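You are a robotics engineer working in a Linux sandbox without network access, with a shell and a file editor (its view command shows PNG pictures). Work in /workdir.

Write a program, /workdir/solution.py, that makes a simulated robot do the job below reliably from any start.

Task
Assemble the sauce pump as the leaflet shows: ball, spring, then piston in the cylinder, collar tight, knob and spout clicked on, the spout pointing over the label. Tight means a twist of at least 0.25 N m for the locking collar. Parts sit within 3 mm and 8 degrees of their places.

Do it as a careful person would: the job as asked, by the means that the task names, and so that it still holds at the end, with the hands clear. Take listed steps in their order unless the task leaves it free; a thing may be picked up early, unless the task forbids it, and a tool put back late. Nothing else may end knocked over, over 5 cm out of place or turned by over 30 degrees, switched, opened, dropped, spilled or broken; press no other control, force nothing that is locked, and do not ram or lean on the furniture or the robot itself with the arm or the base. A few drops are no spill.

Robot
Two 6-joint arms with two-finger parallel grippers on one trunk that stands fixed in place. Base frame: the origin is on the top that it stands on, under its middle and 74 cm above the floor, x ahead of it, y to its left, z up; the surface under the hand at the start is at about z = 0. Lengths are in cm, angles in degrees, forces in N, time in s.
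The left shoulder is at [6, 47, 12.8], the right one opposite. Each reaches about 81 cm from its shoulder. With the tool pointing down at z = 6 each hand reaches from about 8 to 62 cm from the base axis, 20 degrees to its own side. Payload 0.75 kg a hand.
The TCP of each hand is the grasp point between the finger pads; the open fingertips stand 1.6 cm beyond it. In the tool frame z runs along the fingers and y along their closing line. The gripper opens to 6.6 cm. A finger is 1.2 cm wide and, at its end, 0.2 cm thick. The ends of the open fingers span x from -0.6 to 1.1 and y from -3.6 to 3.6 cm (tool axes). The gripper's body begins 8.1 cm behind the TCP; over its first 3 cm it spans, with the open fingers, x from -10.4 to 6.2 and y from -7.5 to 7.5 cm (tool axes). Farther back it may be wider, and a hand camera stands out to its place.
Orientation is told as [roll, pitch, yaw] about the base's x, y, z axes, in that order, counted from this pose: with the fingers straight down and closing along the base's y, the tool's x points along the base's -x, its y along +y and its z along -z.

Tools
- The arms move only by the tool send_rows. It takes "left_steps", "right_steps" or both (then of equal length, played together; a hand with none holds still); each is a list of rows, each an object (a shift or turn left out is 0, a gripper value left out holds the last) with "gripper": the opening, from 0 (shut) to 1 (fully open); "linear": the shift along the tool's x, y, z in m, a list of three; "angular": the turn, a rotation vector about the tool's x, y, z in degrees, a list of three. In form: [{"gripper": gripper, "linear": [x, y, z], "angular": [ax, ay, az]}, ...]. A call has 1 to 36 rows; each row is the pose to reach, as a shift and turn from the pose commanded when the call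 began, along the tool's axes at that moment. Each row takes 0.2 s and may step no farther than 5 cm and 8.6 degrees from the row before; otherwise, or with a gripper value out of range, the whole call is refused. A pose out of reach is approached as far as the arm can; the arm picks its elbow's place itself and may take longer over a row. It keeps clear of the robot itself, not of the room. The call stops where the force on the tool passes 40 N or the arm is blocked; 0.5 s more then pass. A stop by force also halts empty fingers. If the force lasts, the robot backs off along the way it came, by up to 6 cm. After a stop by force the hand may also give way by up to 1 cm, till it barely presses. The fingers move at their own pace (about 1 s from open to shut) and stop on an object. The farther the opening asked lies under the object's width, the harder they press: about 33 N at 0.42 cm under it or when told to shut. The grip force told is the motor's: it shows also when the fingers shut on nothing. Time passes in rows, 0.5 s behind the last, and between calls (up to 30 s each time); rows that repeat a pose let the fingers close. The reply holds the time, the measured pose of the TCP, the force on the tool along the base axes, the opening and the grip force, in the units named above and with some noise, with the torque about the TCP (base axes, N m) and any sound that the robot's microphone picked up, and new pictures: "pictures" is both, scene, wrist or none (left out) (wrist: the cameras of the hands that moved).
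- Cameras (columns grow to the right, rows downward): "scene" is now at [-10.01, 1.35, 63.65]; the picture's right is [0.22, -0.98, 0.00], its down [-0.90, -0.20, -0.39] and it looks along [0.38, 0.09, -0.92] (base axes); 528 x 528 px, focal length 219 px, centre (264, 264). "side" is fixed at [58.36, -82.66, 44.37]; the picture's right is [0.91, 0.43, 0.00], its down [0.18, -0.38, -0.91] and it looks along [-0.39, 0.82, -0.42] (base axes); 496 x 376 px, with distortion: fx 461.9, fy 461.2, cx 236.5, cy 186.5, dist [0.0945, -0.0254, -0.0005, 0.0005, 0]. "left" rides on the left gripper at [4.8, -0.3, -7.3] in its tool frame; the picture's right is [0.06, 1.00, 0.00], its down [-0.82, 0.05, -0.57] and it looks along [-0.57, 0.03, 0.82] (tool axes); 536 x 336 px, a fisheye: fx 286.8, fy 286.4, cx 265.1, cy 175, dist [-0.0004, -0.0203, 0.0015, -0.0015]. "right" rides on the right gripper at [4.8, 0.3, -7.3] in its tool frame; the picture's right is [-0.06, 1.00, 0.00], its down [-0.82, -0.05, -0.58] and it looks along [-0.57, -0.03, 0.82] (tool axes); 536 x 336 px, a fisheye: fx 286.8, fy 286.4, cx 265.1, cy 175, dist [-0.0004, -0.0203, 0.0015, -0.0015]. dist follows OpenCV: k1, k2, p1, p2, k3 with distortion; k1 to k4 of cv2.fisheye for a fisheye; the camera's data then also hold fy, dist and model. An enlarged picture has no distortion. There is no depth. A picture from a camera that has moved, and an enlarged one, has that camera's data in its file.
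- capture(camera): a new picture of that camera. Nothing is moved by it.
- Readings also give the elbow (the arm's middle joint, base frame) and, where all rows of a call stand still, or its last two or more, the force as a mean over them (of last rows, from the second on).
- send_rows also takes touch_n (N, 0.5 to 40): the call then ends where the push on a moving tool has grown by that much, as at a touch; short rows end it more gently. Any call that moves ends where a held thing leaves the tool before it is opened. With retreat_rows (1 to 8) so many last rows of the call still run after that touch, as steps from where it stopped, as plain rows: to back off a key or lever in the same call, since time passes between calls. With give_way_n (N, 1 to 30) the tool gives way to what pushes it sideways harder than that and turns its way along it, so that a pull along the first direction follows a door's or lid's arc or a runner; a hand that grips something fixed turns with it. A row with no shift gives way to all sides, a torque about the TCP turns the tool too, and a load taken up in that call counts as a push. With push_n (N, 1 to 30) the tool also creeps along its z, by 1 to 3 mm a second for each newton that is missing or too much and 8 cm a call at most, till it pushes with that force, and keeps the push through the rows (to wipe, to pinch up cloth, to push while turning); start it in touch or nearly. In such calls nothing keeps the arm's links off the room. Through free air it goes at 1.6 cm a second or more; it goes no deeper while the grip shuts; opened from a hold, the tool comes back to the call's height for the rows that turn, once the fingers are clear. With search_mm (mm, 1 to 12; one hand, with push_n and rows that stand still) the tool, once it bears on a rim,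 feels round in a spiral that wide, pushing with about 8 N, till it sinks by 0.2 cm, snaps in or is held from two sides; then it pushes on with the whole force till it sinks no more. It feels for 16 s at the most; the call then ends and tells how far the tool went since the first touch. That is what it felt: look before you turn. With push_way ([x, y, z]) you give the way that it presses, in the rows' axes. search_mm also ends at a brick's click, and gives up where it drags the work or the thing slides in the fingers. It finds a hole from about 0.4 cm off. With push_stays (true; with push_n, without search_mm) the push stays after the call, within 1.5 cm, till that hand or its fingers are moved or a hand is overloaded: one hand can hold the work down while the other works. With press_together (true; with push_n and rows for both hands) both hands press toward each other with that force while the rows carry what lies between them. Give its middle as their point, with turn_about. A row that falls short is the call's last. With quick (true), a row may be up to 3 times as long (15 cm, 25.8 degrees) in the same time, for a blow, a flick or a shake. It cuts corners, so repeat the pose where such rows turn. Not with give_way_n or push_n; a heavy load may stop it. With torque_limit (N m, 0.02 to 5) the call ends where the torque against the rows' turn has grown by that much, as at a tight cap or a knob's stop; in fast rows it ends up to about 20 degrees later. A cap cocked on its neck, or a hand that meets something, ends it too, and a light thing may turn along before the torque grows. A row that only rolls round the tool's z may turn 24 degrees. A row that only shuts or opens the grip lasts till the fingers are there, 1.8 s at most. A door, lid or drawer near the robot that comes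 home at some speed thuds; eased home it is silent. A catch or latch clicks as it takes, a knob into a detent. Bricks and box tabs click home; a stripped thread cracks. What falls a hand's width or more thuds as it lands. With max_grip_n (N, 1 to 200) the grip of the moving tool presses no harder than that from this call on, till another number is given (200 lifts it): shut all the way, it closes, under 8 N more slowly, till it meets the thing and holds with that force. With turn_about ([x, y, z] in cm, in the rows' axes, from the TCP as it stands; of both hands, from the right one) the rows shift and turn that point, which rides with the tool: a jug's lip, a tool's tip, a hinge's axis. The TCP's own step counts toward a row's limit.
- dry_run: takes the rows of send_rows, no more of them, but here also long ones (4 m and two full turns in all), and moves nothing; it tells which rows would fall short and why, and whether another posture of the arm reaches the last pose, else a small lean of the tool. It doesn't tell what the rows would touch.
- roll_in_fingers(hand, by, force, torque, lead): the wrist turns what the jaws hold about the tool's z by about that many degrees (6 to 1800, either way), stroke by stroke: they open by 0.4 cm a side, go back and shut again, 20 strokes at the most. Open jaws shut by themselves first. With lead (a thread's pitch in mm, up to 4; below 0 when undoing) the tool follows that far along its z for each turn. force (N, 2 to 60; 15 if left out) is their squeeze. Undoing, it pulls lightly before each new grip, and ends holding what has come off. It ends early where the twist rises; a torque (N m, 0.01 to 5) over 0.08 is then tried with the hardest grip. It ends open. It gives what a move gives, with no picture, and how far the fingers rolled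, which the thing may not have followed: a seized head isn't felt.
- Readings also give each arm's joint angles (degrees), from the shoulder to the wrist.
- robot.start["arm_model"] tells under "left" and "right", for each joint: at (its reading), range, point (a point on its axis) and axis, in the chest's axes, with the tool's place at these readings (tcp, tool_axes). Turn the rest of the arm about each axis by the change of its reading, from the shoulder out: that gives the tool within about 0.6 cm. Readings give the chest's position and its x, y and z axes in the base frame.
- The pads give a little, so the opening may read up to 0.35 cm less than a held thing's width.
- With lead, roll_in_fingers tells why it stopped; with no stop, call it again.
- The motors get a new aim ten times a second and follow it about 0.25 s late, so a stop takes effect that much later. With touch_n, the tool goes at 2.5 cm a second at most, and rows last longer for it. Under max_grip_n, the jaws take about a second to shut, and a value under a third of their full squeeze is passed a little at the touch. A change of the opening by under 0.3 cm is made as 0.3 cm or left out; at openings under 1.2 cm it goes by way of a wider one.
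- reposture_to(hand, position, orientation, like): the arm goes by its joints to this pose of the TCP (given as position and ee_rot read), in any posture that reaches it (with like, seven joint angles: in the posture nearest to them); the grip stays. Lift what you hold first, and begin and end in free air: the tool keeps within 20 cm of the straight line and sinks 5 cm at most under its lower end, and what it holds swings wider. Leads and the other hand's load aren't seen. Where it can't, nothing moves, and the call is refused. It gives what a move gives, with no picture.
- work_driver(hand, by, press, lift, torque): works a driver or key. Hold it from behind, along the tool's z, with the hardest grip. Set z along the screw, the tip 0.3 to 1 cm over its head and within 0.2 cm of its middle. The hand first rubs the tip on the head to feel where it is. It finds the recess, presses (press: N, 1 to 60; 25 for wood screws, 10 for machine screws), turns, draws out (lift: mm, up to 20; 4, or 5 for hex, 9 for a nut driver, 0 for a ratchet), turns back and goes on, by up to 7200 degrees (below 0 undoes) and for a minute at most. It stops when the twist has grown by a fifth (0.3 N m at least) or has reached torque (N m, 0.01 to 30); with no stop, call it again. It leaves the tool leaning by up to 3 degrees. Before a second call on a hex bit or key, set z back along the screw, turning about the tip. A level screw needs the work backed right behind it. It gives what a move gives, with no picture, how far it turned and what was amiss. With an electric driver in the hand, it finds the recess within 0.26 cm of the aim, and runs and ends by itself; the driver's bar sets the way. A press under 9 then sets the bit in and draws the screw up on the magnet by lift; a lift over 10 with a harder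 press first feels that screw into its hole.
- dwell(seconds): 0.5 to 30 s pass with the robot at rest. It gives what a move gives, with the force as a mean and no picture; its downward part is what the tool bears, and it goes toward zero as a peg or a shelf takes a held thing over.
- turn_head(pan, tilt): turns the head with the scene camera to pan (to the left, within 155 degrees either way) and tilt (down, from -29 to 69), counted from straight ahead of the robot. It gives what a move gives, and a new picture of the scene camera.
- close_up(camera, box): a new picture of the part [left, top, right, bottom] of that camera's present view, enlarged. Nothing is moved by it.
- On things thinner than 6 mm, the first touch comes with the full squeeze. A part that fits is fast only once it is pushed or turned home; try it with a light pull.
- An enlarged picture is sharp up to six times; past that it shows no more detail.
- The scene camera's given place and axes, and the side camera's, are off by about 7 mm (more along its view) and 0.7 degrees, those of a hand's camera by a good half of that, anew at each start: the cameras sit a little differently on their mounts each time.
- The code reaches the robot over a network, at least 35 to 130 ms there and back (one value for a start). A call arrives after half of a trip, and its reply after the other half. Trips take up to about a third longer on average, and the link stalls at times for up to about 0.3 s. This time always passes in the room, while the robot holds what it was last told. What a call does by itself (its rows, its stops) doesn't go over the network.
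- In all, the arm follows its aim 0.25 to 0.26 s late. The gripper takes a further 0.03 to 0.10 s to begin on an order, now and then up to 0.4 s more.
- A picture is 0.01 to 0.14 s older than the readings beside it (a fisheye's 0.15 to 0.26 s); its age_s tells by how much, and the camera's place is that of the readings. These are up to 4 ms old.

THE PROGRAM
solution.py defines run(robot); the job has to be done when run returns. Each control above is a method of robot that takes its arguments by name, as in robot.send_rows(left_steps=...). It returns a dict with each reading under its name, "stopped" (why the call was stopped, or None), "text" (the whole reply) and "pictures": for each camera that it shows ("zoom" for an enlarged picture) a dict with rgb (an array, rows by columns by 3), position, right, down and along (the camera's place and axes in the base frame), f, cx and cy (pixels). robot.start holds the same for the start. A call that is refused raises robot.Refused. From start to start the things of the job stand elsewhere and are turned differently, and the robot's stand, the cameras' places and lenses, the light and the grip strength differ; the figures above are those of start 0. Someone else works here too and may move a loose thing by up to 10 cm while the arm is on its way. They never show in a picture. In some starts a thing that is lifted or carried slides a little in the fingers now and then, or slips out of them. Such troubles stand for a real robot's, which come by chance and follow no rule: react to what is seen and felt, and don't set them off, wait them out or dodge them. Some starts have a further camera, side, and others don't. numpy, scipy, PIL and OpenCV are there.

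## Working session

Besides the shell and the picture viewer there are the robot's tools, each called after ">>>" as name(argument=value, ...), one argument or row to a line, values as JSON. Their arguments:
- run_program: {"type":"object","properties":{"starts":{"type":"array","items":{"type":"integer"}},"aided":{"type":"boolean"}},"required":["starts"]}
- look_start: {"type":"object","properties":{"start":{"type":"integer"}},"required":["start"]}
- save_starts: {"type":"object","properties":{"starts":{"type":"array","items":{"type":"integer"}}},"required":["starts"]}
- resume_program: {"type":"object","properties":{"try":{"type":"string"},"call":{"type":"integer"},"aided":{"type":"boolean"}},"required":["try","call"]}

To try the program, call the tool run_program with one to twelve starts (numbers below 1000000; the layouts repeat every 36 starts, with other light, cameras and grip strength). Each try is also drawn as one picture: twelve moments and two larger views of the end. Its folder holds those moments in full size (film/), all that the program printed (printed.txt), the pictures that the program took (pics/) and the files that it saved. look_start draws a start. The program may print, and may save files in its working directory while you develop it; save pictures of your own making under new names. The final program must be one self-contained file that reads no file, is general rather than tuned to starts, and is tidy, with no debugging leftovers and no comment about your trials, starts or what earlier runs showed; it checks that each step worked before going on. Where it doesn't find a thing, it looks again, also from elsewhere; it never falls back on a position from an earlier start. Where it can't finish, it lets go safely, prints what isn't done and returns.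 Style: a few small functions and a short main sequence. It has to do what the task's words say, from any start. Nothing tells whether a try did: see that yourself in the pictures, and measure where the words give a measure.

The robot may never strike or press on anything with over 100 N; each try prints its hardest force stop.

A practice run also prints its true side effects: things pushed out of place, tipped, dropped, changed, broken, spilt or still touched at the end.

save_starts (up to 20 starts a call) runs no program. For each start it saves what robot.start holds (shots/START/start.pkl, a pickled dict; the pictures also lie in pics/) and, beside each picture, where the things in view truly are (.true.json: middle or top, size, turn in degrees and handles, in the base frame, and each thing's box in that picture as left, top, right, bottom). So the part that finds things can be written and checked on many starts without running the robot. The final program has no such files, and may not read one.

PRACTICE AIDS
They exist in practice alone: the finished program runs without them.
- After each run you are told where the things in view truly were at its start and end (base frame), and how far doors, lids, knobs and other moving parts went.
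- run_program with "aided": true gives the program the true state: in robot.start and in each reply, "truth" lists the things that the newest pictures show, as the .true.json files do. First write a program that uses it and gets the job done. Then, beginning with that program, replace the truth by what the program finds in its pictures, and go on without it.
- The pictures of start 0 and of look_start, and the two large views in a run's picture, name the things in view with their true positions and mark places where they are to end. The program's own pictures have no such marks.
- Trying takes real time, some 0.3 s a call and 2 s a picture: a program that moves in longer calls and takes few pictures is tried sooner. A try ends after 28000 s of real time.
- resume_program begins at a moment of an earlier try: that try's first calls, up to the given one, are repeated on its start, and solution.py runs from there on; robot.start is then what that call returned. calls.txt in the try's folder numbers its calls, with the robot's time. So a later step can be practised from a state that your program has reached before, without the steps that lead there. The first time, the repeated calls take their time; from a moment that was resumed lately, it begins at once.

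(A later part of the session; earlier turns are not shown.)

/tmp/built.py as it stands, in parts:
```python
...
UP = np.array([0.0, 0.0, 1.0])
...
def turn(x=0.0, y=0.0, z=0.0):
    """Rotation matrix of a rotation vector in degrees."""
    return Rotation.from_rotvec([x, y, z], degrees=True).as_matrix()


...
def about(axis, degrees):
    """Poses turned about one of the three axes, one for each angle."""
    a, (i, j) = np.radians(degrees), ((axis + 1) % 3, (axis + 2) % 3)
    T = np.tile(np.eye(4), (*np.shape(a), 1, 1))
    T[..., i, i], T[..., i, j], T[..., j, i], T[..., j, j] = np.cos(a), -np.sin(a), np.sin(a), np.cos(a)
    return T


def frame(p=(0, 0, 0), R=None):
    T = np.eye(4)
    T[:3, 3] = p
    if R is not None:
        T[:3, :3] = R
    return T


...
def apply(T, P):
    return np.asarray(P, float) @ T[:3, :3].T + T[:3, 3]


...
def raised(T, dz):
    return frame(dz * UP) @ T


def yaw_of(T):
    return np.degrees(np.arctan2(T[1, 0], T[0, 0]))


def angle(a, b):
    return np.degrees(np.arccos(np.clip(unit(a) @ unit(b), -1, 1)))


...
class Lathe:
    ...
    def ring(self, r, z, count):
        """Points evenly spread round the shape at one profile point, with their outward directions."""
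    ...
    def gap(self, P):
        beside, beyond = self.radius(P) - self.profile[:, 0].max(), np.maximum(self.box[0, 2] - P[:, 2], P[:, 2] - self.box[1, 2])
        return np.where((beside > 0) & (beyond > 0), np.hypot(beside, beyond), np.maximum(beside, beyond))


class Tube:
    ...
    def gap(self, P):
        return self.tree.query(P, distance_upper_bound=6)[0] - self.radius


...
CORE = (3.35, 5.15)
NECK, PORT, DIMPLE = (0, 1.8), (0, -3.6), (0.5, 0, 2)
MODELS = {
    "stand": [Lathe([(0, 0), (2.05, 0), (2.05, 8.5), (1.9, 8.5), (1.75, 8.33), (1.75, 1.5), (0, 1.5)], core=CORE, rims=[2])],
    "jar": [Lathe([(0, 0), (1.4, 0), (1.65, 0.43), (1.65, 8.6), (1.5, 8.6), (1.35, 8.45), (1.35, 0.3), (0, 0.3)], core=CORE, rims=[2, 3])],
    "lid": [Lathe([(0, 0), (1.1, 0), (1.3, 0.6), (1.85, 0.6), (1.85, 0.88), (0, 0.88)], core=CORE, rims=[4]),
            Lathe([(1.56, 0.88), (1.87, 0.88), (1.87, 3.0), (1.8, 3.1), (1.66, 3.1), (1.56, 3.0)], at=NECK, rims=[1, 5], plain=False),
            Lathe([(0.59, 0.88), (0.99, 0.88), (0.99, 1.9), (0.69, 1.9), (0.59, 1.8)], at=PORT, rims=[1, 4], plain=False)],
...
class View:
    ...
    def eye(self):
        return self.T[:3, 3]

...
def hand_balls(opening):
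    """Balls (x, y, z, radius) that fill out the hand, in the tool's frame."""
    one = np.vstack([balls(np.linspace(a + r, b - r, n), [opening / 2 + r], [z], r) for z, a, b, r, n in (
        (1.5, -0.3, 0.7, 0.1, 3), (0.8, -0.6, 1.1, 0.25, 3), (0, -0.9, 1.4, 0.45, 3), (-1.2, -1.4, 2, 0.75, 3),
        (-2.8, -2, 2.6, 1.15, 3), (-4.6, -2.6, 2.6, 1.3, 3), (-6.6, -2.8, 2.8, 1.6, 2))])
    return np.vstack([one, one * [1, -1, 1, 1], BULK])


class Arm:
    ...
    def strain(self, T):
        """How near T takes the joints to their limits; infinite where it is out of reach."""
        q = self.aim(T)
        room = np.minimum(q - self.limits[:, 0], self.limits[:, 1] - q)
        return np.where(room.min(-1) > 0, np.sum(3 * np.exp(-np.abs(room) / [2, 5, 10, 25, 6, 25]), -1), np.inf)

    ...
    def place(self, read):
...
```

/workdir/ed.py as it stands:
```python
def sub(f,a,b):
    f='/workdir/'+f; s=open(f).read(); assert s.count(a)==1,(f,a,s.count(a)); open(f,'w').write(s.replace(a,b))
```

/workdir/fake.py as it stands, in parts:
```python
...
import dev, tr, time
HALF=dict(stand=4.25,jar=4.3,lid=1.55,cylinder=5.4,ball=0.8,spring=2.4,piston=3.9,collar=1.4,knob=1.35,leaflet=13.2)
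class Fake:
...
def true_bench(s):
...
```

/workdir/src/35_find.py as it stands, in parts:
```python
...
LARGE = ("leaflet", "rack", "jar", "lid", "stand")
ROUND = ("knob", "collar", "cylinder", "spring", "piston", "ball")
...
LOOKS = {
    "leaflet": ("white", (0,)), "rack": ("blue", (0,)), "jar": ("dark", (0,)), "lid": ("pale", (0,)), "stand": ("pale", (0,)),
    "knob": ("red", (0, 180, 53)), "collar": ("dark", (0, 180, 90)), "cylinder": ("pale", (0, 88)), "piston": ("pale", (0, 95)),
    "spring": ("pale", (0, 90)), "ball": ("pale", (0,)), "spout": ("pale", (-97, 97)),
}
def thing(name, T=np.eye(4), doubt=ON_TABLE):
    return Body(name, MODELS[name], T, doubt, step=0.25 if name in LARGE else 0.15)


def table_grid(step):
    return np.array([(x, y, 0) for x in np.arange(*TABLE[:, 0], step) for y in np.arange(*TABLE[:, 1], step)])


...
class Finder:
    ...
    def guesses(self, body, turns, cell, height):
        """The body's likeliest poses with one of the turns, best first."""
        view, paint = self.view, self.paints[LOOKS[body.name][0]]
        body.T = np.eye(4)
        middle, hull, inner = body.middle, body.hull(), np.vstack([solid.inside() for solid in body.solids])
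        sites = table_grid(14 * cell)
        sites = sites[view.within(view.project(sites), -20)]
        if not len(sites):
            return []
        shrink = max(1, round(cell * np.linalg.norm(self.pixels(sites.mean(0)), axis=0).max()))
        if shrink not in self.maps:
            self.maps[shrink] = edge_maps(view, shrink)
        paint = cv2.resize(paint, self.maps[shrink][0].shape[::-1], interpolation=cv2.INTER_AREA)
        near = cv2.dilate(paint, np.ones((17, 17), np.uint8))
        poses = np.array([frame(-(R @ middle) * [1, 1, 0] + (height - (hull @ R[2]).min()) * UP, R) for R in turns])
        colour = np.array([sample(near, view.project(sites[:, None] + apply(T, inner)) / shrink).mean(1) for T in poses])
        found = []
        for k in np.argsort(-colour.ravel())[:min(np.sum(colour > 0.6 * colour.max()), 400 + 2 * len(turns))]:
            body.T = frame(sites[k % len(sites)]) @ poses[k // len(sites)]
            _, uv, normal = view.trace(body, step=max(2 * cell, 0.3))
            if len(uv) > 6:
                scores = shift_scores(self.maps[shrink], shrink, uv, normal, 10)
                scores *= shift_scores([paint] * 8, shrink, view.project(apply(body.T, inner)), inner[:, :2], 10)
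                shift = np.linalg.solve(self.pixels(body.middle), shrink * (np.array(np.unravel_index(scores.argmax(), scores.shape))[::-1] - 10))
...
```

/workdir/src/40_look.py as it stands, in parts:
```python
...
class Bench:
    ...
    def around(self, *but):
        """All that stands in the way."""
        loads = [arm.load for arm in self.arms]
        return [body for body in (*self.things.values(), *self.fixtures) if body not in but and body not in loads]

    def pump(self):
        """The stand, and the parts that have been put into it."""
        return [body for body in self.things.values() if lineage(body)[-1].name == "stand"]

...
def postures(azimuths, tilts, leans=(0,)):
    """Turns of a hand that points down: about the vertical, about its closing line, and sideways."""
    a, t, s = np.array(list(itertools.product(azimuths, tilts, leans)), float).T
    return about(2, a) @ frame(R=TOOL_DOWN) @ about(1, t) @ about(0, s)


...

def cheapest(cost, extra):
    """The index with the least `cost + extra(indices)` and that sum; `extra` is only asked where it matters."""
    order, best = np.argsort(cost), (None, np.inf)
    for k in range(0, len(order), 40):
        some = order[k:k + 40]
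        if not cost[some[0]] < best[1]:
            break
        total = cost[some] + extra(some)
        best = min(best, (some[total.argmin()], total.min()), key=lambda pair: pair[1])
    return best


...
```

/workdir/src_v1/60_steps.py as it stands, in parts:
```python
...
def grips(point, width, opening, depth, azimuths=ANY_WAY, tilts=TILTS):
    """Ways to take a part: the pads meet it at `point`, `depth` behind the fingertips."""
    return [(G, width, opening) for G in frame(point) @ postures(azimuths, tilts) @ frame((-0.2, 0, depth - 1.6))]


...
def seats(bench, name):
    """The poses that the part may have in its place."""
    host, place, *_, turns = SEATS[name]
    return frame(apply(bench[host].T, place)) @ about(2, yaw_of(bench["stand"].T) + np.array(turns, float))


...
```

```bash
cd /workdir && cat > src/50_plan.py <<'EOF'

# ---------------------------------------------------------------- choosing grips and places

ANY_WAY, TILTS = range(0, 360, 15), range(-90, 91, 10)


def grips(point, width, opening, depth, azimuths=ANY_WAY, tilts=TILTS, axes=None):
    """Ways to take a part: the pads meet it at `point`, `depth` behind the fingertips."""
    return frame(point, axes) @ postures(azimuths, tilts) @ frame((-0.2, 0, depth - 1.6)), width, opening


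def wall_grips(x, y, z):
    return grips((x, y, z), 0.3, 2.6, 0.8, (90, 270) if abs(y) <= CORE[1] else (0, 180), range(-50, 51, 10))


def spout_grips(*args, **options):
    """Those grips that leave the rest of the spout alone."""
    G, width, opening = grips(*args, **options)
    spout, filling = thing("spout"), np.vstack([hand_balls(width), hand_balls(opening)])
    return G[[np.min(spout.gap(apply(T, filling[:, :3])) - filling[:, 3]) > -0.03 for T in G]], width, opening


GRIPS = {
    "jar": [wall_grips(*point, 7.9) for point in ((4.85, 0), (-4.85, 0), (0, 6.65), (0, -6.65))],
    "lid": [grips((*NECK, 2.2), 3.74, 5.8, 0.8, tilts=range(-60, 61, 10))],
    "cylinder": [grips((0, 0, 10.25), 3.6, 5.6, 0.55)],
    "ball": [grips((0, 0, 0.8), 1.6, 3.2, 0.35, tilts=range(-70, 71, 10))],
    "spring": [grips((0, 0, 4.0), 1.94, 3.8, 0.6)],
    "piston": [grips((0, 0, 6.8), 0.98, 3.4, 0.9)],
    "collar": [grips((0, 0, 1.6), 5.0, 6.6, 0.9)],
    "knob": [grips((0, 0, 1.8), 4.0, 6.0, 0.8)],
    "spout": [spout_grips((0, 0, 2.1), 1.88, 3.3, 0.5, tilts=range(-125, 126, 10)),
              spout_grips((0, 0, 4.0), 1.06, 2.4, 0.35, tilts=range(-120, 121, 15)),
              spout_grips((0, -2.8, 5.9), 1.06, 2.6, 0.3, tilts=(-120, -105, -90, -75, -60, 60, 75, 90, 105, 120), axes=turn(x=90))],
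}
FORCES = {"spring": 10, "ball": 15}

# part: its host, its place in the host's frame, how high above that it starts to enter and is let go, its possible turns
SEATS = {
    "jar": ("stand", (0, 0, 1.4), 7.1, 0.3, (0, 180)),
    "lid": ("jar", (0, 0, 7.97), 0.63, 0, (0,)),
    "cylinder": ("lid", (*NECK, -6.53), 9.6, 0.2, ANY_WAY),
    "ball": ("cylinder", (0, 0, 0.4), 10.45, 10.25, ANY_WAY),
    "spring": ("cylinder", (0, 0, 2.4), 8.4, 5.3, ANY_WAY),
    "piston": ("cylinder", (0, 0, 7.2), 3.6, 0, ANY_WAY),
    "collar": ("cylinder", (0, 0, 8.57), 6.4, 0.8, ANY_WAY),
    "knob": ("piston", (0, 0, 6.8), 1.0, 0, ANY_WAY),
    "spout": ("lid", (*PORT, 0.7), 1.2, 0.15, range(-135, 136, 15)),
}


def crowding(room, least):
    return np.where(room > least, 4 * np.exp(least - np.maximum(room, least)), np.inf)


def back(distance):
    return frame((0, 0, -distance))


def seats(bench, name):
    """The poses that the part may have in its place."""
    host, place, *_, turns = SEATS[name]
    poses = about(2, yaw_of(bench["stand"].T) + np.array(turns, float))
    if name == "ball":
        poses = np.array([frame(0.8 * UP) @ a @ about(1, tilt) @ b @ back(0.8) for tilt in (0, 25, 50) for a in poses[::2] for b in poses[::2]])
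    return frame(apply(bench[host].T, place)) @ poses


def awkwardness(arm, T, *others):
    """The cost of working with the hand at the poses T, and of passing through the others."""
    return np.maximum.reduce([arm.strain(pose) for pose in (T, *others)]) + 4 * (1 + T[..., 2, 2]) + 40 * T[..., 2, 1] ** 2


def plan(bench, part, goals, rise, dues=0, ways=None):
    """The cost of taking the part to one of the goals (each with its dues), the best arm and grip for it, and that goal."""
    best, things = (np.inf, None, None, None), bench.around(part)
    for arm, (G, width, opening) in itertools.product(bench.arms, ways or GRIPS[part.name]):
        T = part.T @ G
        taking = awkwardness(arm, T, T @ back(6), raised(T, 5)) + 2 * np.maximum(T[:, 2, 0], 0) + 3 * (part.name == "spout" and width < 1.5)
        some = np.flatnonzero((taking < best[0]) & (T[:, 2, 2] < -0.2))
        if len(some):
            taking[some] += crowding(np.minimum(*[arm.room(T[some] @ back(d), things, opening) for d in (0, 2.5)]), 0.1)
            some = some[taking[some] < best[0]]
            ends = goals[None] @ G[some, None]
            cost = (taking[some, None] + awkwardness(arm, ends, raised(ends, rise + 2.5)) + dues).ravel()
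            k, cost = cheapest(cost, lambda few: crowding(arm.room(ends.reshape(-1, 4, 4)[few], things, (width + opening) / 2), -0.1), best[0])
            if k is not None:
                best = (cost, arm, (G[some[k // len(goals)]], width, opening), goals[k % len(goals)])
    return best


def plan_seat(bench, part):
    _, _, entry, low, _ = SEATS[part.name]
    return plan(bench, part, raised(seats(bench, part.name), low), entry - low)


def free_places(bench, part):
    """Poses in which the part could rest at free places on the table."""
    hull, others, sites = part.hull(), bench.around(part), []
    grid = np.array([(x, y, 1.0) for x in range(14, 50, 3) for y in range(-39, 40, 3)])
    room = np.min([np.minimum(other.gap(grid), 20) for other in others], 0) - np.linalg.norm(np.ptp(hull[:, :2], axis=0)) / 2.4
    for k in np.argsort(np.abs(grid[:, 1]) + np.abs(grid[:, 0] - 28) - 4 * np.minimum(room, 7)):
        if room[k] > 3.5 and len(sites) < 8 and all(np.linalg.norm(grid[k] - site) > 8 for site in sites):
            sites.append(grid[k] - UP)
    tilts = LOOKS[part.name][1] if part.name == "spout" or part.T[2, 2] < 0.9 else (0,)
    turns = [turn(z=yaw) @ turn(y=tilt) for tilt in tilts if tilt != 180 for yaw in range(0, 360, 30 if tilt or part.name in LARGE else 360)]
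    return np.array([frame(site) @ resting(part, R) for site in sites for R in turns]).reshape(-1, 4, 4)


def plan_stopover(bench, part):
    """A plan to set the part down where it can be gripped anew for its seat."""
    poses, here, dues = free_places(bench, part), part.local, []
    yaws = about(2, np.arange(0, 360, 45) if part.name in ROUND else np.zeros(1))
    for T in poses:
        part.T = T
        dues.append(min(plan_seat(bench, part)[0], 40))
    part.local = here
    return plan(bench, part, (poses[:, None] @ yaws).reshape(-1, 4, 4), 2, np.repeat(dues, len(yaws)))


def stand_cost(bench, T, fetchers):
    """How badly the arms get at the pump when its stand is at each of the poses T."""
    def cost(point, hands, heights, arms=bench.arms):
        poses = T[:, None] @ frame((*point, 0)) @ hands
        return np.min([awkwardness(arm, *[raised(poses, z) for z in heights]).min(1) for arm in arms], 0)

    upright = postures(range(0, 360, 90), (0,))
    spout = about(2, np.arange(-75, 76, 15) - 45 * np.sign(bench["spout"].T[2, 0] if "spout" in bench.things else 1)) @ about(2, -90) @ postures((0,), (-50,))
    return (2 * cost(NECK, upright, (13, 22)) + cost(PORT, upright, (15, 22)) + cost(NECK, postures(range(0, 360, 30), (-40, -20, 0, 20)), (14, 19), fetchers)
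            + np.minimum(cost(PORT, spout, (12, 17)), 12))


def plan_shift(bench):
    """The shift of the stand that brings it within easy reach of the arms; zero where it stands well enough."""
    stand = bench["stand"]
    fetchers = [min(bench.arms, key=lambda arm: np.linalg.norm(arm.shoulder - bench["ball"].p))]
    shifts = np.array([(0.0, 0, 0)] + [d * turn(z=a)[:, 0] for d in (3, 4.5, 6, 8, 10, 13, 16, 20, 24) for a in range(0, 360, 10)])
    length = np.linalg.norm(shifts, axis=1)
    cost = stand_cost(bench, np.array([frame(shift) @ stand.T for shift in shifts]), fetchers) + 0.25 * length + 2 * (length > 0)
    rim, others = apply(stand.T, MODELS["stand"][0].ring(2.05, 0.5, 40)[0]), bench.around(*bench.pump())

    def crowd(shift):
        gaps = np.array([[min(other.gap(rim + share * shift).min(), 9) for other in others] for share in np.linspace(0, 1, 9)])
        return np.inf if np.any(gaps < np.minimum(gaps[0] - 0.2, 1.5)) else np.sum(np.maximum(np.minimum(gaps[0], 6) - gaps[-1], 0)) / 2

    k = cheapest(cost, lambda some: np.array([crowd(shift) for shift in shifts[some]]))[0]
    return shifts[k or 0]
EOF
python3 - <<'EOF'
from ed import sub
sub('src/40_look.py','''def cheapest(cost, extra):
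    """The index with the least `cost + extra(indices)` and that sum; `extra` is only asked where it matters."""
    order, best = np.argsort(cost), (None, np.inf)''','''def cheapest(cost, extra, bound=np.inf):
    """The index with the least `cost + extra(indices)` under `bound`, and that sum; `extra` is only asked where it matters."""
    order, best = np.argsort(cost), (None, bound)''')
sub('src/35_find.py','''        poses = np.array([frame(-(R @ middle) * [1, 1, 0] + (height - (hull @ R[2]).min()) * UP, R) for R in turns])
''','''        poses = np.array([frame(-(R @ middle) * [1, 1, 0] + (height - (hull @ R[2]).min()) * UP, R) for R in turns])
''')
sub('src/35_find.py','''def table_grid(step):''','''def resting(body, R):
    """The pose in which the body, turned by R, rests on the table with its middle over the origin."""
    P = body.hull() @ R.T
    return frame(-(P.min(0) + P.max(0) * [1, 1, 0]) / [2, 2, 1], R)


def table_grid(step):''')
sub('src/35_find.py','''        body.T = np.eye(4)
        middle, hull, inner = body.middle, body.hull(),''','''        hull, inner = body.hull(),''')
sub('src/35_find.py','''np.array([frame(-(R @ middle) * [1, 1, 0] + (height - (hull @ R[2]).min()) * UP, R) for R in turns])''','''np.array([raised(resting(hull, R), height) for R in turns])''')
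sub('src/35_find.py','''def resting(body, R):
    """The pose in which the body, turned by R, rests on the table with its middle over the origin."""
    P = body.hull() @ R.T''','''def resting(hull, R):
    """The pose in which a thing, turned by R, rests on the table with its middle over the origin."""
    P = hull @ R.T''')
sub('src/50_plan.py','resting(part, R)','resting(hull, R)')
EOF
cat > feas.py <<'EOF'
from fake import *
def one(s):
    b=true_bench(s); t0=time.process_time(); sh=plan_shift(b); c0=stand_cost(b,b['stand'].T[None],b.arms[1:])[0]; b['stand'].T=frame(sh)@b['stand'].T
    o=f'{s:2d} st{(b["stand"].p-sh)[:2].round()} {c0:.0f} shift{sh[:2].round()} {stand_cost(b,b["stand"].T[None],b.arms[1:])[0]:.0f} | '
    for n in SEATS:
        p=b[n]; c,arm,g,goal=plan_seat(b,p); x=''
        for k in range(2):
            if c>25:
                c,arm,g,goal=plan_stopover(b,p)
                if arm is None: x+='STUCK'; break
                x+=f'{arm.name[0]}{c:.0f}w{g[1]:.0f}>'; p.T=goal; c,arm,g,goal=plan_seat(b,p)
        if x or c>9: o+=f'{n[:3]} {x}'+(f'{arm.name[0]}{c:.0f}t{angle((goal@g[0])[:3,2],-UP):.0f}w{g[1]:.0f}' if arm else f'NONE')+' '
        p.parent=b[SEATS[n][0]]; p.T=seats(b,n)[0]
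    return o+f'{time.process_time()-t0:.0f}s'
if __name__=='__main__':
    from multiprocessing import Pool
    print([len(g[0]) for g in GRIPS['spout']])
    for o in Pool(2).imap(one,[int(a) for a in sys.argv[1:]] or range(36)): print(o,flush=True)
EOF
OMP_NUM_THREADS=1 timeout 550 python3 feas.py 0 1 2 5 6 9 13 19 21 27
```

```text
[418, 162, 192]
 0 st[ 37. -12.] 3 shift[0. 0.] 3 | spo r12t75w2 3s
 1 st[29. -4.] 3 shift[0. 0.] 3 | spo r49w2>r47w2>NONE 29s
 2 st[19. -5.] inf shift[6. 0.] 3 | spo r17t75w1 3s
 5 st[22.  5.] 3 shift[0. 0.] 3 | col STUCKNONE spo r21t21w1 3s
 6 st[23. 10.] 3 shift[0. 0.] 3 | spo r14w2>r9t55w2 14s
 9 st[22. -1.] 4 shift[0. 0.] 4 | spo r15w2>l9t55w2 12s
13 st[15.  1.] inf shift[7. 4.] 3 | spo r14w2>l9t65w2 14s
19 st[48.  2.] inf shift[0. 0.] inf | spo r14w2>l9t75w2 14s
21 st[21. 31.] inf shift[0. 0.] inf | cyl r4w4>l2t0w4 bal r12w2>l6t0w2 pis r1w1>l1t0w1 spo r14t75w2 23s
27 st[19. 26.] inf shift[ 1. -8.] 5 | bal r9t50w2 spo r15t60w1 2s
```

```bash
cd /workdir; ls; wc -l src/*.py exp/*.py; cat mk.sh
```

```text
__pycache__
alltruth.txt
dev.py
ed.py
exp
fake.py
feas.py
g1.py
g10.py
g11.py
g2.py
g3.py
g4.py
g5.py
g6.py
g7.py
g8.py
g9.py
geo0.pkl
geofit.py
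kinfit.pkl
lib0.py
mk.sh
mont.py
mos.py
mounts.pkl
p1.py
p2.py
p3.py
pics
plotlay.py
relook.py
runs
shots
solution.py
src
src_v1
start0
t1.py
tf.py
tr.py
v.png
v0.png
v1.png
v2.png
   83 src/00_head.py
  172 src/10_shapes.py
   48 src/15_models.py
  248 src/20_fit.py
  236 src/30_arm.py
  126 src/35_find.py
  185 src/40_look.py
   85 src/45_survey.py
  147 src/50_plan.py
   12 exp/c1.py
   17 exp/c2.py
   11 exp/c3.py
   40 exp/common.py
   11 exp/d1.py
   82 exp/dbg.py
   19 exp/e1.py
   36 exp/e2.py
   40 exp/e3.py
   27 exp/e4.py
   15 exp/e5.py
   22 exp/e6.py
   31 exp/kin.py
   32 exp/kin2.py
    3 exp/m1.py
   11 exp/m2.py
    7 exp/s1.py
   22 exp/s2.py
   15 exp/s3.py
   21 exp/s4.py
 1804 total
#!/bin/bash
cd /workdir; cat src/[0-9]*.py exp/dbg.py "$@" > solution.py; python3 -m py_compile solution.py
```

```bash
cd /workdir; cat src/00_head.py src/10_shapes.py src/15_models.py
```

```text
"""Assemble the sauce pump: jar, lid, cylinder, ball, spring, piston, collar, knob, spout.

Every part has an edge model that is fitted to the pictures of the head and hand cameras.  The fit tells
where the part is, where the hand truly is and how the part sits in the fingers.  Lengths are in cm.
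"""
import itertools

import cv2
import numpy as np
from scipy.linalg import block_diag
from scipy.spatial import ConvexHull, cKDTree
from scipy.spatial.transform import Rotation

# ---------------------------------------------------------------- frames

UP = np.array([0.0, 0.0, 1.0])
AXES = np.vstack([np.eye(3), -np.eye(3)])
TOOL_DOWN = np.diag([-1.0, 1.0, -1.0])


def unit(v):
    v = np.asarray(v, float)
    return v / (np.linalg.norm(v, axis=-1, keepdims=True) + 1e-12)


def turn(x=0.0, y=0.0, z=0.0):
    """Rotation matrix of a rotation vector in degrees."""
    return Rotation.from_rotvec([x, y, z], degrees=True).as_matrix()


def turn_of(R):
    return Rotation.from_matrix(R).as_rotvec(degrees=True)


def about(axis, degrees):
    """Poses turned about one of the three axes, one for each angle."""
    a, (i, j) = np.radians(degrees), ((axis + 1) % 3, (axis + 2) % 3)
    T = np.tile(np.eye(4), (*np.shape(a), 1, 1))
    T[..., i, i], T[..., i, j], T[..., j, i], T[..., j, j] = np.cos(a), -np.sin(a), np.sin(a), np.cos(a)
    return T


def frame(p=(0, 0, 0), R=None):
    T = np.eye(4)
    T[:3, 3] = p
    if R is not None:
        T[:3, :3] = R
    return T


def inv(T):
    return frame(-T[:3, :3].T @ T[:3, 3], T[:3, :3].T)


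def apply(T, P):
    return np.asarray(P, float) @ T[:3, :3].T + T[:3, 3]


def nudged(T, d):
    """T shifted by d[:3] and turned about its own origin by d[3:] (base axes, degrees)."""
    return frame(T[:3, 3] + d[:3], turn(*d[3:]) @ T[:3, :3])


def offset(A, B):
    """The nudge that takes A to B."""
    return np.r_[B[:3, 3] - A[:3, 3], turn_of(B[:3, :3] @ A[:3, :3].T)]


def raised(T, dz):
    return frame(dz * UP) @ T


def yaw_of(T):
    return np.degrees(np.arctan2(T[1, 0], T[0, 0]))


def angle(a, b):
    return np.degrees(np.arccos(np.clip(unit(a) @ unit(b), -1, 1)))


def wrap(a, period=360):
    return (a + period / 2) % period - period / 2


# ---------------------------------------------------------------- shapes


class Lathe:
    """An (r, z) profile swept round a vertical axis, or round a rectangle of half sides `core`.

    `rims` are the profile's points that show as edges; `plain` tells whether its colour can be relied on.
    """
    CELL = 0.02

    def __init__(self, profile, at=(0, 0), core=(0, 0), rims=None, plain=True):
        self.profile, self.at, self.core = np.array(profile, float), np.r_[at, 0.0], np.r_[core, 0.0]
        self.plain = plain
        self.rims = [i for i in (range(len(profile)) if rims is None else rims) if profile[i][0] > 0]
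        self.low = self.profile.min(0) - 0.1
        cells = np.rint((self.profile - self.low) / self.CELL).astype(np.int32)
        grid = cv2.fillPoly(np.zeros(cells.max(0)[::-1] + 5, np.uint8), [cells], 1)
        if self.profile[:, 0].min() == 0:
            grid[:, :5] = grid[:, 6:7]
        self.grid = cv2.erode(grid, np.ones((3, 3), np.uint8)).astype(bool)
        half = self.core + np.array([1, 1, 0]) * self.profile[:, 0].max()
        self.box = self.at + np.array([-half + self.profile[:, 1].min() * UP, half + self.profile[:, 1].max() * UP])

    def ring(self, r, z, count):
        """Points evenly spread round the shape at one profile point, with their outward directions."""
        a = np.radians(np.concatenate([np.linspace(q, q + 90, 31) for q in range(0, 360, 90)] + [[360]]))
        corner = np.repeat([[1, 1, 0], [-1, 1, 0], [-1, -1, 0], [1, -1, 0], [1, 1, 0]], 31, 0)[:len(a)]
        P = self.at + corner * self.core + np.c_[r * np.cos(a), r * np.sin(a), np.full(len(a), z)]
        run = np.r_[0, np.cumsum(np.linalg.norm(np.diff(P, axis=0), axis=1) + 1e-9)]
        s = (np.arange(count) + 0.5) * run[-1] / count
        a = np.interp(s, run, a)
        return np.column_stack([np.interp(s, run, c) for c in P.T]), np.c_[np.cos(a), np.sin(a), 0 * a]

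    def edges(self, eye, step):
        """Points and directions of the rims, and of the walls' outlines as seen from `eye`."""
        for r, z in self.profile[self.rims]:
            P, out = self.ring(r, z, max(12, int((2 * np.pi * r + 4 * self.core.sum()) / step)))
            yield P, np.cross(UP, out)
        for (r, z), (r2, z2) in zip(self.profile, self.profile[1:]):
            if z2 - z < 0.35 or min(r, r2) == 0:
                continue
            P, out = self.ring(r, z, 360)
            facing = np.sum((out * (z2 - z) - UP * (r2 - r)) * (eye - P), 1) > 0
            share = (np.arange(n := max(2, int((z2 - z) / step))) + 0.5)[:, None] / n
            for i in np.flatnonzero(facing != np.roll(facing, 1)):
                along = out[i] * (r2 - r) + UP * (z2 - z)
                yield P[i] + share * along, np.tile(unit(along), (n, 1))

    def skin(self):
        """Points on the surface that span the shape."""
        return np.vstack([self.ring(r, z, 12 + int(4 * r + 3 * self.core.sum()))[0] for r, z in self.profile if r > 0])

    def inside(self):
        """Points that lie well within the shape's outline from any side."""
        heights = np.linspace(*self.box[:, 2], 7)[1:-1] if len(self.rims) > 1 else self.profile[self.rims, 1]
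        radii = [max(self.profile[self.profile[:, 1] >= z - 0.01, 0].max() - 1, 0) for z in heights]
        return np.vstack([self.ring(r, z, self.plain * 30 // len(heights))[0] for r, z in zip(radii, heights)])

    def radius(self, P):
        return np.linalg.norm(np.maximum(np.abs(P[:, :2] - self.at[:2]) - self.core[:2], 0), axis=1)

    def holds(self, P):
        i = np.clip(np.rint((np.c_[self.radius(P), P[:, 2]] - self.low) / self.CELL), 0, np.array(self.grid.shape[::-1]) - 1)
        return self.grid[i[:, 1].astype(int), i[:, 0].astype(int)]

    def gap(self, P):
        beside, beyond = self.radius(P) - self.profile[:, 0].max(), np.maximum(self.box[0, 2] - P[:, 2], P[:, 2] - self.box[1, 2])
        return np.where((beside > 0) & (beyond > 0), np.hypot(beside, beyond), np.maximum(beside, beyond))


class Tube:
    """A round tube along a path."""

    def __init__(self, path, radius):
        path = np.array(path, float)
        self.run = np.r_[0, np.cumsum(np.linalg.norm(np.diff(path, axis=0), axis=1))]
        self.path, self.radius = path, radius
        self.box = np.array([path.min(0) - radius, path.max(0) + radius])
        self.tree = cKDTree(self.points(0.05))

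    def points(self, step):
        return np.column_stack([np.interp(np.arange(step / 2, self.run[-1], step), self.run, c) for c in self.path.T])

    def edges(self, eye, step):
        P = self.points(step)
        along = unit(np.gradient(P, axis=0))
        side = np.cross(along, unit(eye - P))
        keep = np.linalg.norm(side, axis=1) > 0.4
        for sign in (1, -1):
            yield (P + sign * self.radius * unit(side))[keep], along[keep]

    def skin(self):
        return (self.points(0.4)[:, None] + self.radius * AXES).reshape(-1, 3)

    def inside(self):
        return self.points(0.25)

    def holds(self, P):
        return np.isfinite(self.tree.query(P, distance_upper_bound=0.9 * self.radius)[0])

    def gap(self, P):
        return self.tree.query(P, distance_upper_bound=6)[0] - self.radius


class Ball:
    """A ball that stands on the origin."""

    def __init__(self, radius):
        self.radius, self.box = radius, radius * np.array([[-1, -1, 0], [1, 1, 2]])

    def edges(self, eye, step):
        way = eye - self.radius * UP
        lean, first = self.radius / np.linalg.norm(way), unit(np.cross(way, [1, 0.01, 0]))
        a = np.arange(0, 2 * np.pi, step / self.radius / 2)[:, None]
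        out = np.cos(a) * first + np.sin(a) * np.cross(unit(way), first)
        yield self.radius * (UP + lean * unit(way) + np.sqrt(1 - lean ** 2) * out), np.cross(unit(way), out)

    def skin(self):
        return self.radius * (UP + AXES)

    def inside(self):
        return self.radius * (UP + 0.4 * AXES)

    def holds(self, P):
        return self.gap(P) < -0.04

    def gap(self, P):
        return np.linalg.norm(P - self.radius * UP, axis=1) - self.radius


class Block:
    """The convex hull of some corners, with the edges `lines` (pairs of corners) to fit."""

    def __init__(self, corners, lines=()):
        self.corners, self.lines = np.array(corners, float), lines
        self.planes = np.unique(ConvexHull(self.corners).equations.round(5), axis=0)
        self.box = np.array([self.corners.min(0), self.corners.max(0)])

    def edges(self, eye, step):
        for i, j in self.lines:
            along = self.corners[j] - self.corners[i]
            share = (np.arange(n := max(3, int(np.linalg.norm(along) / step))) + 0.5)[:, None] / n
            yield self.corners[i] + share * along, np.tile(unit(along), (n, 1))

    def skin(self):
        return self.corners

    def inside(self):
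        return np.vstack([self.corners + share * (self.corners.mean(0) - self.corners) for share in (0.15, 0.5)])

    def holds(self, P):
        return self.gap(P) < -0.02

    def gap(self, P):
        return (P @ self.planes[:, :3].T + self.planes[:, 3]).max(1)


def hides(solid, P, eye, step=0.08):
    """Which of the points P the solid hides from `eye` (all in the solid's frame)."""
    way = unit(eye - P) + 1e-9
    a, b = (solid.box[0] - P) / way, (solid.box[1] - P) / way
    near = np.maximum(np.minimum(a, b).max(1), 0.05)
    far = np.minimum(np.maximum(a, b).min(1), np.linalg.norm(eye - P, axis=1))
    step = max(step, np.ptp(solid.box, axis=0).min() / 100)
    counts = np.maximum(np.ceil((far - near) / step), 0).astype(int)
    ray = np.repeat(np.arange(len(P)), counts)
    depth = near[ray] + step * (np.arange(len(ray)) - np.repeat(np.cumsum(counts) - counts, counts))
    hidden = np.zeros(len(P), bool)
    hidden[ray[solid.holds(P[ray] + depth[:, None] * way[ray])]] = True
    return hidden


# ---------------------------------------------------------------- the parts (origin at the foot, label toward -y)


def bent(corners, cut):
    """A path through the corners, with each bend rounded off."""
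    c, t = np.array(corners, float), np.linspace(0, 1, 9)[:, None]
    bends = [b + cut * ((1 - t) ** 2 * unit(a - b) + t ** 2 * unit(d - b)) for a, b, d in zip(c, c[1:], c[2:])]
    return np.vstack([c[:1], *bends, c[-1:]])


def box(xs, ys, zs, lines=()):
    return Block(list(itertools.product(xs, ys, zs)), lines)


def fingers(opening):
    """The fingers and their carriages, in the tool's frame."""
    c = np.array([[0.7, 0, 1.6], [0.7, 0.16, 1.6], [-0.3, 0, 1.6], [-0.3, 0.16, 1.6], [1.49, 2.01, -2.5], [-2.5, 0.6, -4.5],
                  [2.6, 0.3, -2.7], [2.0, 2.2, -2.7], [-2.5, 2.2, -4.5], [2.6, 0.6, -5.0], [2.6, 2.6, -5.0]]) + [0, opening / 2, 0]
    return [solid for side in (1, -1) for solid in (Block(c * [1, side, 1], [(1, 4), (0, 2), (2, 5)]),
                                                    box((-3, 2.2), side * (opening / 2 + np.array([0.4, 3.8])), (-8, -3.4)))]


CORE = (3.35, 5.15)
NECK, PORT, DIMPLE = (0, 1.8), (0, -3.6), (0.5, 0, 2)
MODELS = {
    "stand": [Lathe([(0, 0), (2.05, 0), (2.05, 8.5), (1.9, 8.5), (1.75, 8.33), (1.75, 1.5), (0, 1.5)], core=CORE, rims=[2])],
    "jar": [Lathe([(0, 0), (1.4, 0), (1.65, 0.43), (1.65, 8.6), (1.5, 8.6), (1.35, 8.45), (1.35, 0.3), (0, 0.3)], core=CORE, rims=[2, 3])],
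    "lid": [Lathe([(0, 0), (1.1, 0), (1.3, 0.6), (1.85, 0.6), (1.85, 0.88), (0, 0.88)], core=CORE, rims=[4]),
            Lathe([(1.56, 0.88), (1.87, 0.88), (1.87, 3.0), (1.8, 3.1), (1.66, 3.1), (1.56, 3.0)], at=NECK, rims=[1, 5], plain=False),
            Lathe([(0.59, 0.88), (0.99, 0.88), (0.99, 1.9), (0.69, 1.9), (0.59, 1.8)], at=PORT, rims=[1, 4], plain=False)],
    "cylinder": [Lathe([(0, 0), (1.25, 0), (1.42, 0.15), (1.42, 9.62), (1.8, 9.62), (1.8, 10.8), (1.26, 10.8), (1.11, 10.64), (1.11, 1), (0, 1)],
                       rims=[2, 4, 5, 6, 7])],
    "piston": [Lathe([(0, 0), (0.9, 0), (1.05, 0.2), (1.05, 0.78), (1.05, 1.06), (1.05, 1.75), (0, 1.8)], rims=[2, 3, 4, 5]),
               Lathe([(0, 1.7), (0.49, 1.8), (0.49, 7.64), (0.38, 7.8), (0, 7.8)], rims=[2, 3], plain=False)],
    "spring": [Lathe([(0.83, 0.15), (0.96, 0.15), (0.96, 4.65), (0.83, 4.65)], rims=[1, 2, 3])],
    "collar": [Lathe([(2.0, 0), (2.5, 0), (2.5, 2.58), (2.31, 2.8), (0.56, 2.8), (0.56, 2.4), (2.0, 2.4)], rims=[1, 2, 3, 4])],
    "knob": [Lathe([(0, 0), (1.0, 0), (1.0, 1.3), (2.0, 1.3), (2.0, 2.3), (1.6, 2.7), (0, 2.7)], rims=[1, 3, 4, 5])],
    "ball": [Ball(0.8)],
    "spout": [Lathe([(0, 0), (0.43, 0), (0.55, 0.14), (0.55, 1.2), (0.94, 1.2), (0.94, 2.76), (0.8, 2.9), (0, 2.9)], rims=[2, 4, 5]),
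              Tube(bent([(0, 0, 2.9), (0, 0, 5.9), (0, -5.98, 5.9), (0, -6.16, 4.27)], 1.4), 0.53)],
    "label": [box((-3, 3), (-7.25, -7.2), (2.85, 6.85), [(0, 1), (1, 5), (5, 4), (4, 0)])],
    "leaflet": [Block([(x, y, z) for x in (-21, 21) for y, z in ((-9.65, 0.2), (4.4, 26.4), (9.65, 0))], [(0, 1), (1, 4), (4, 3), (3, 0)])],
    "rack": [box((16, 17.2), (-4.6, -3.8), (0, 6.6)), box((16, 17.2), (-3.8, -2.5), (0, 2.2)), box((-12.4, 21.3), (-1.1, 1.1), (0, 0.6)),
             box((-9.95, 18.85), (-2.5, 2.5), (0, 2.2), [(1, 3), (3, 7), (7, 5), (5, 1), (0, 2), (2, 6), (6, 4), (4, 0)])]
    + [Lathe([(r, 2.2), (r + 0.02, 2.2), (r + 0.02, 2.18)], at=(x, 0), rims=[0], plain=False) for x, r in ((-5.5, 1.46), (5.6, 1.09), (11.05, 1.11), (16.6, 0.6))],
}
```

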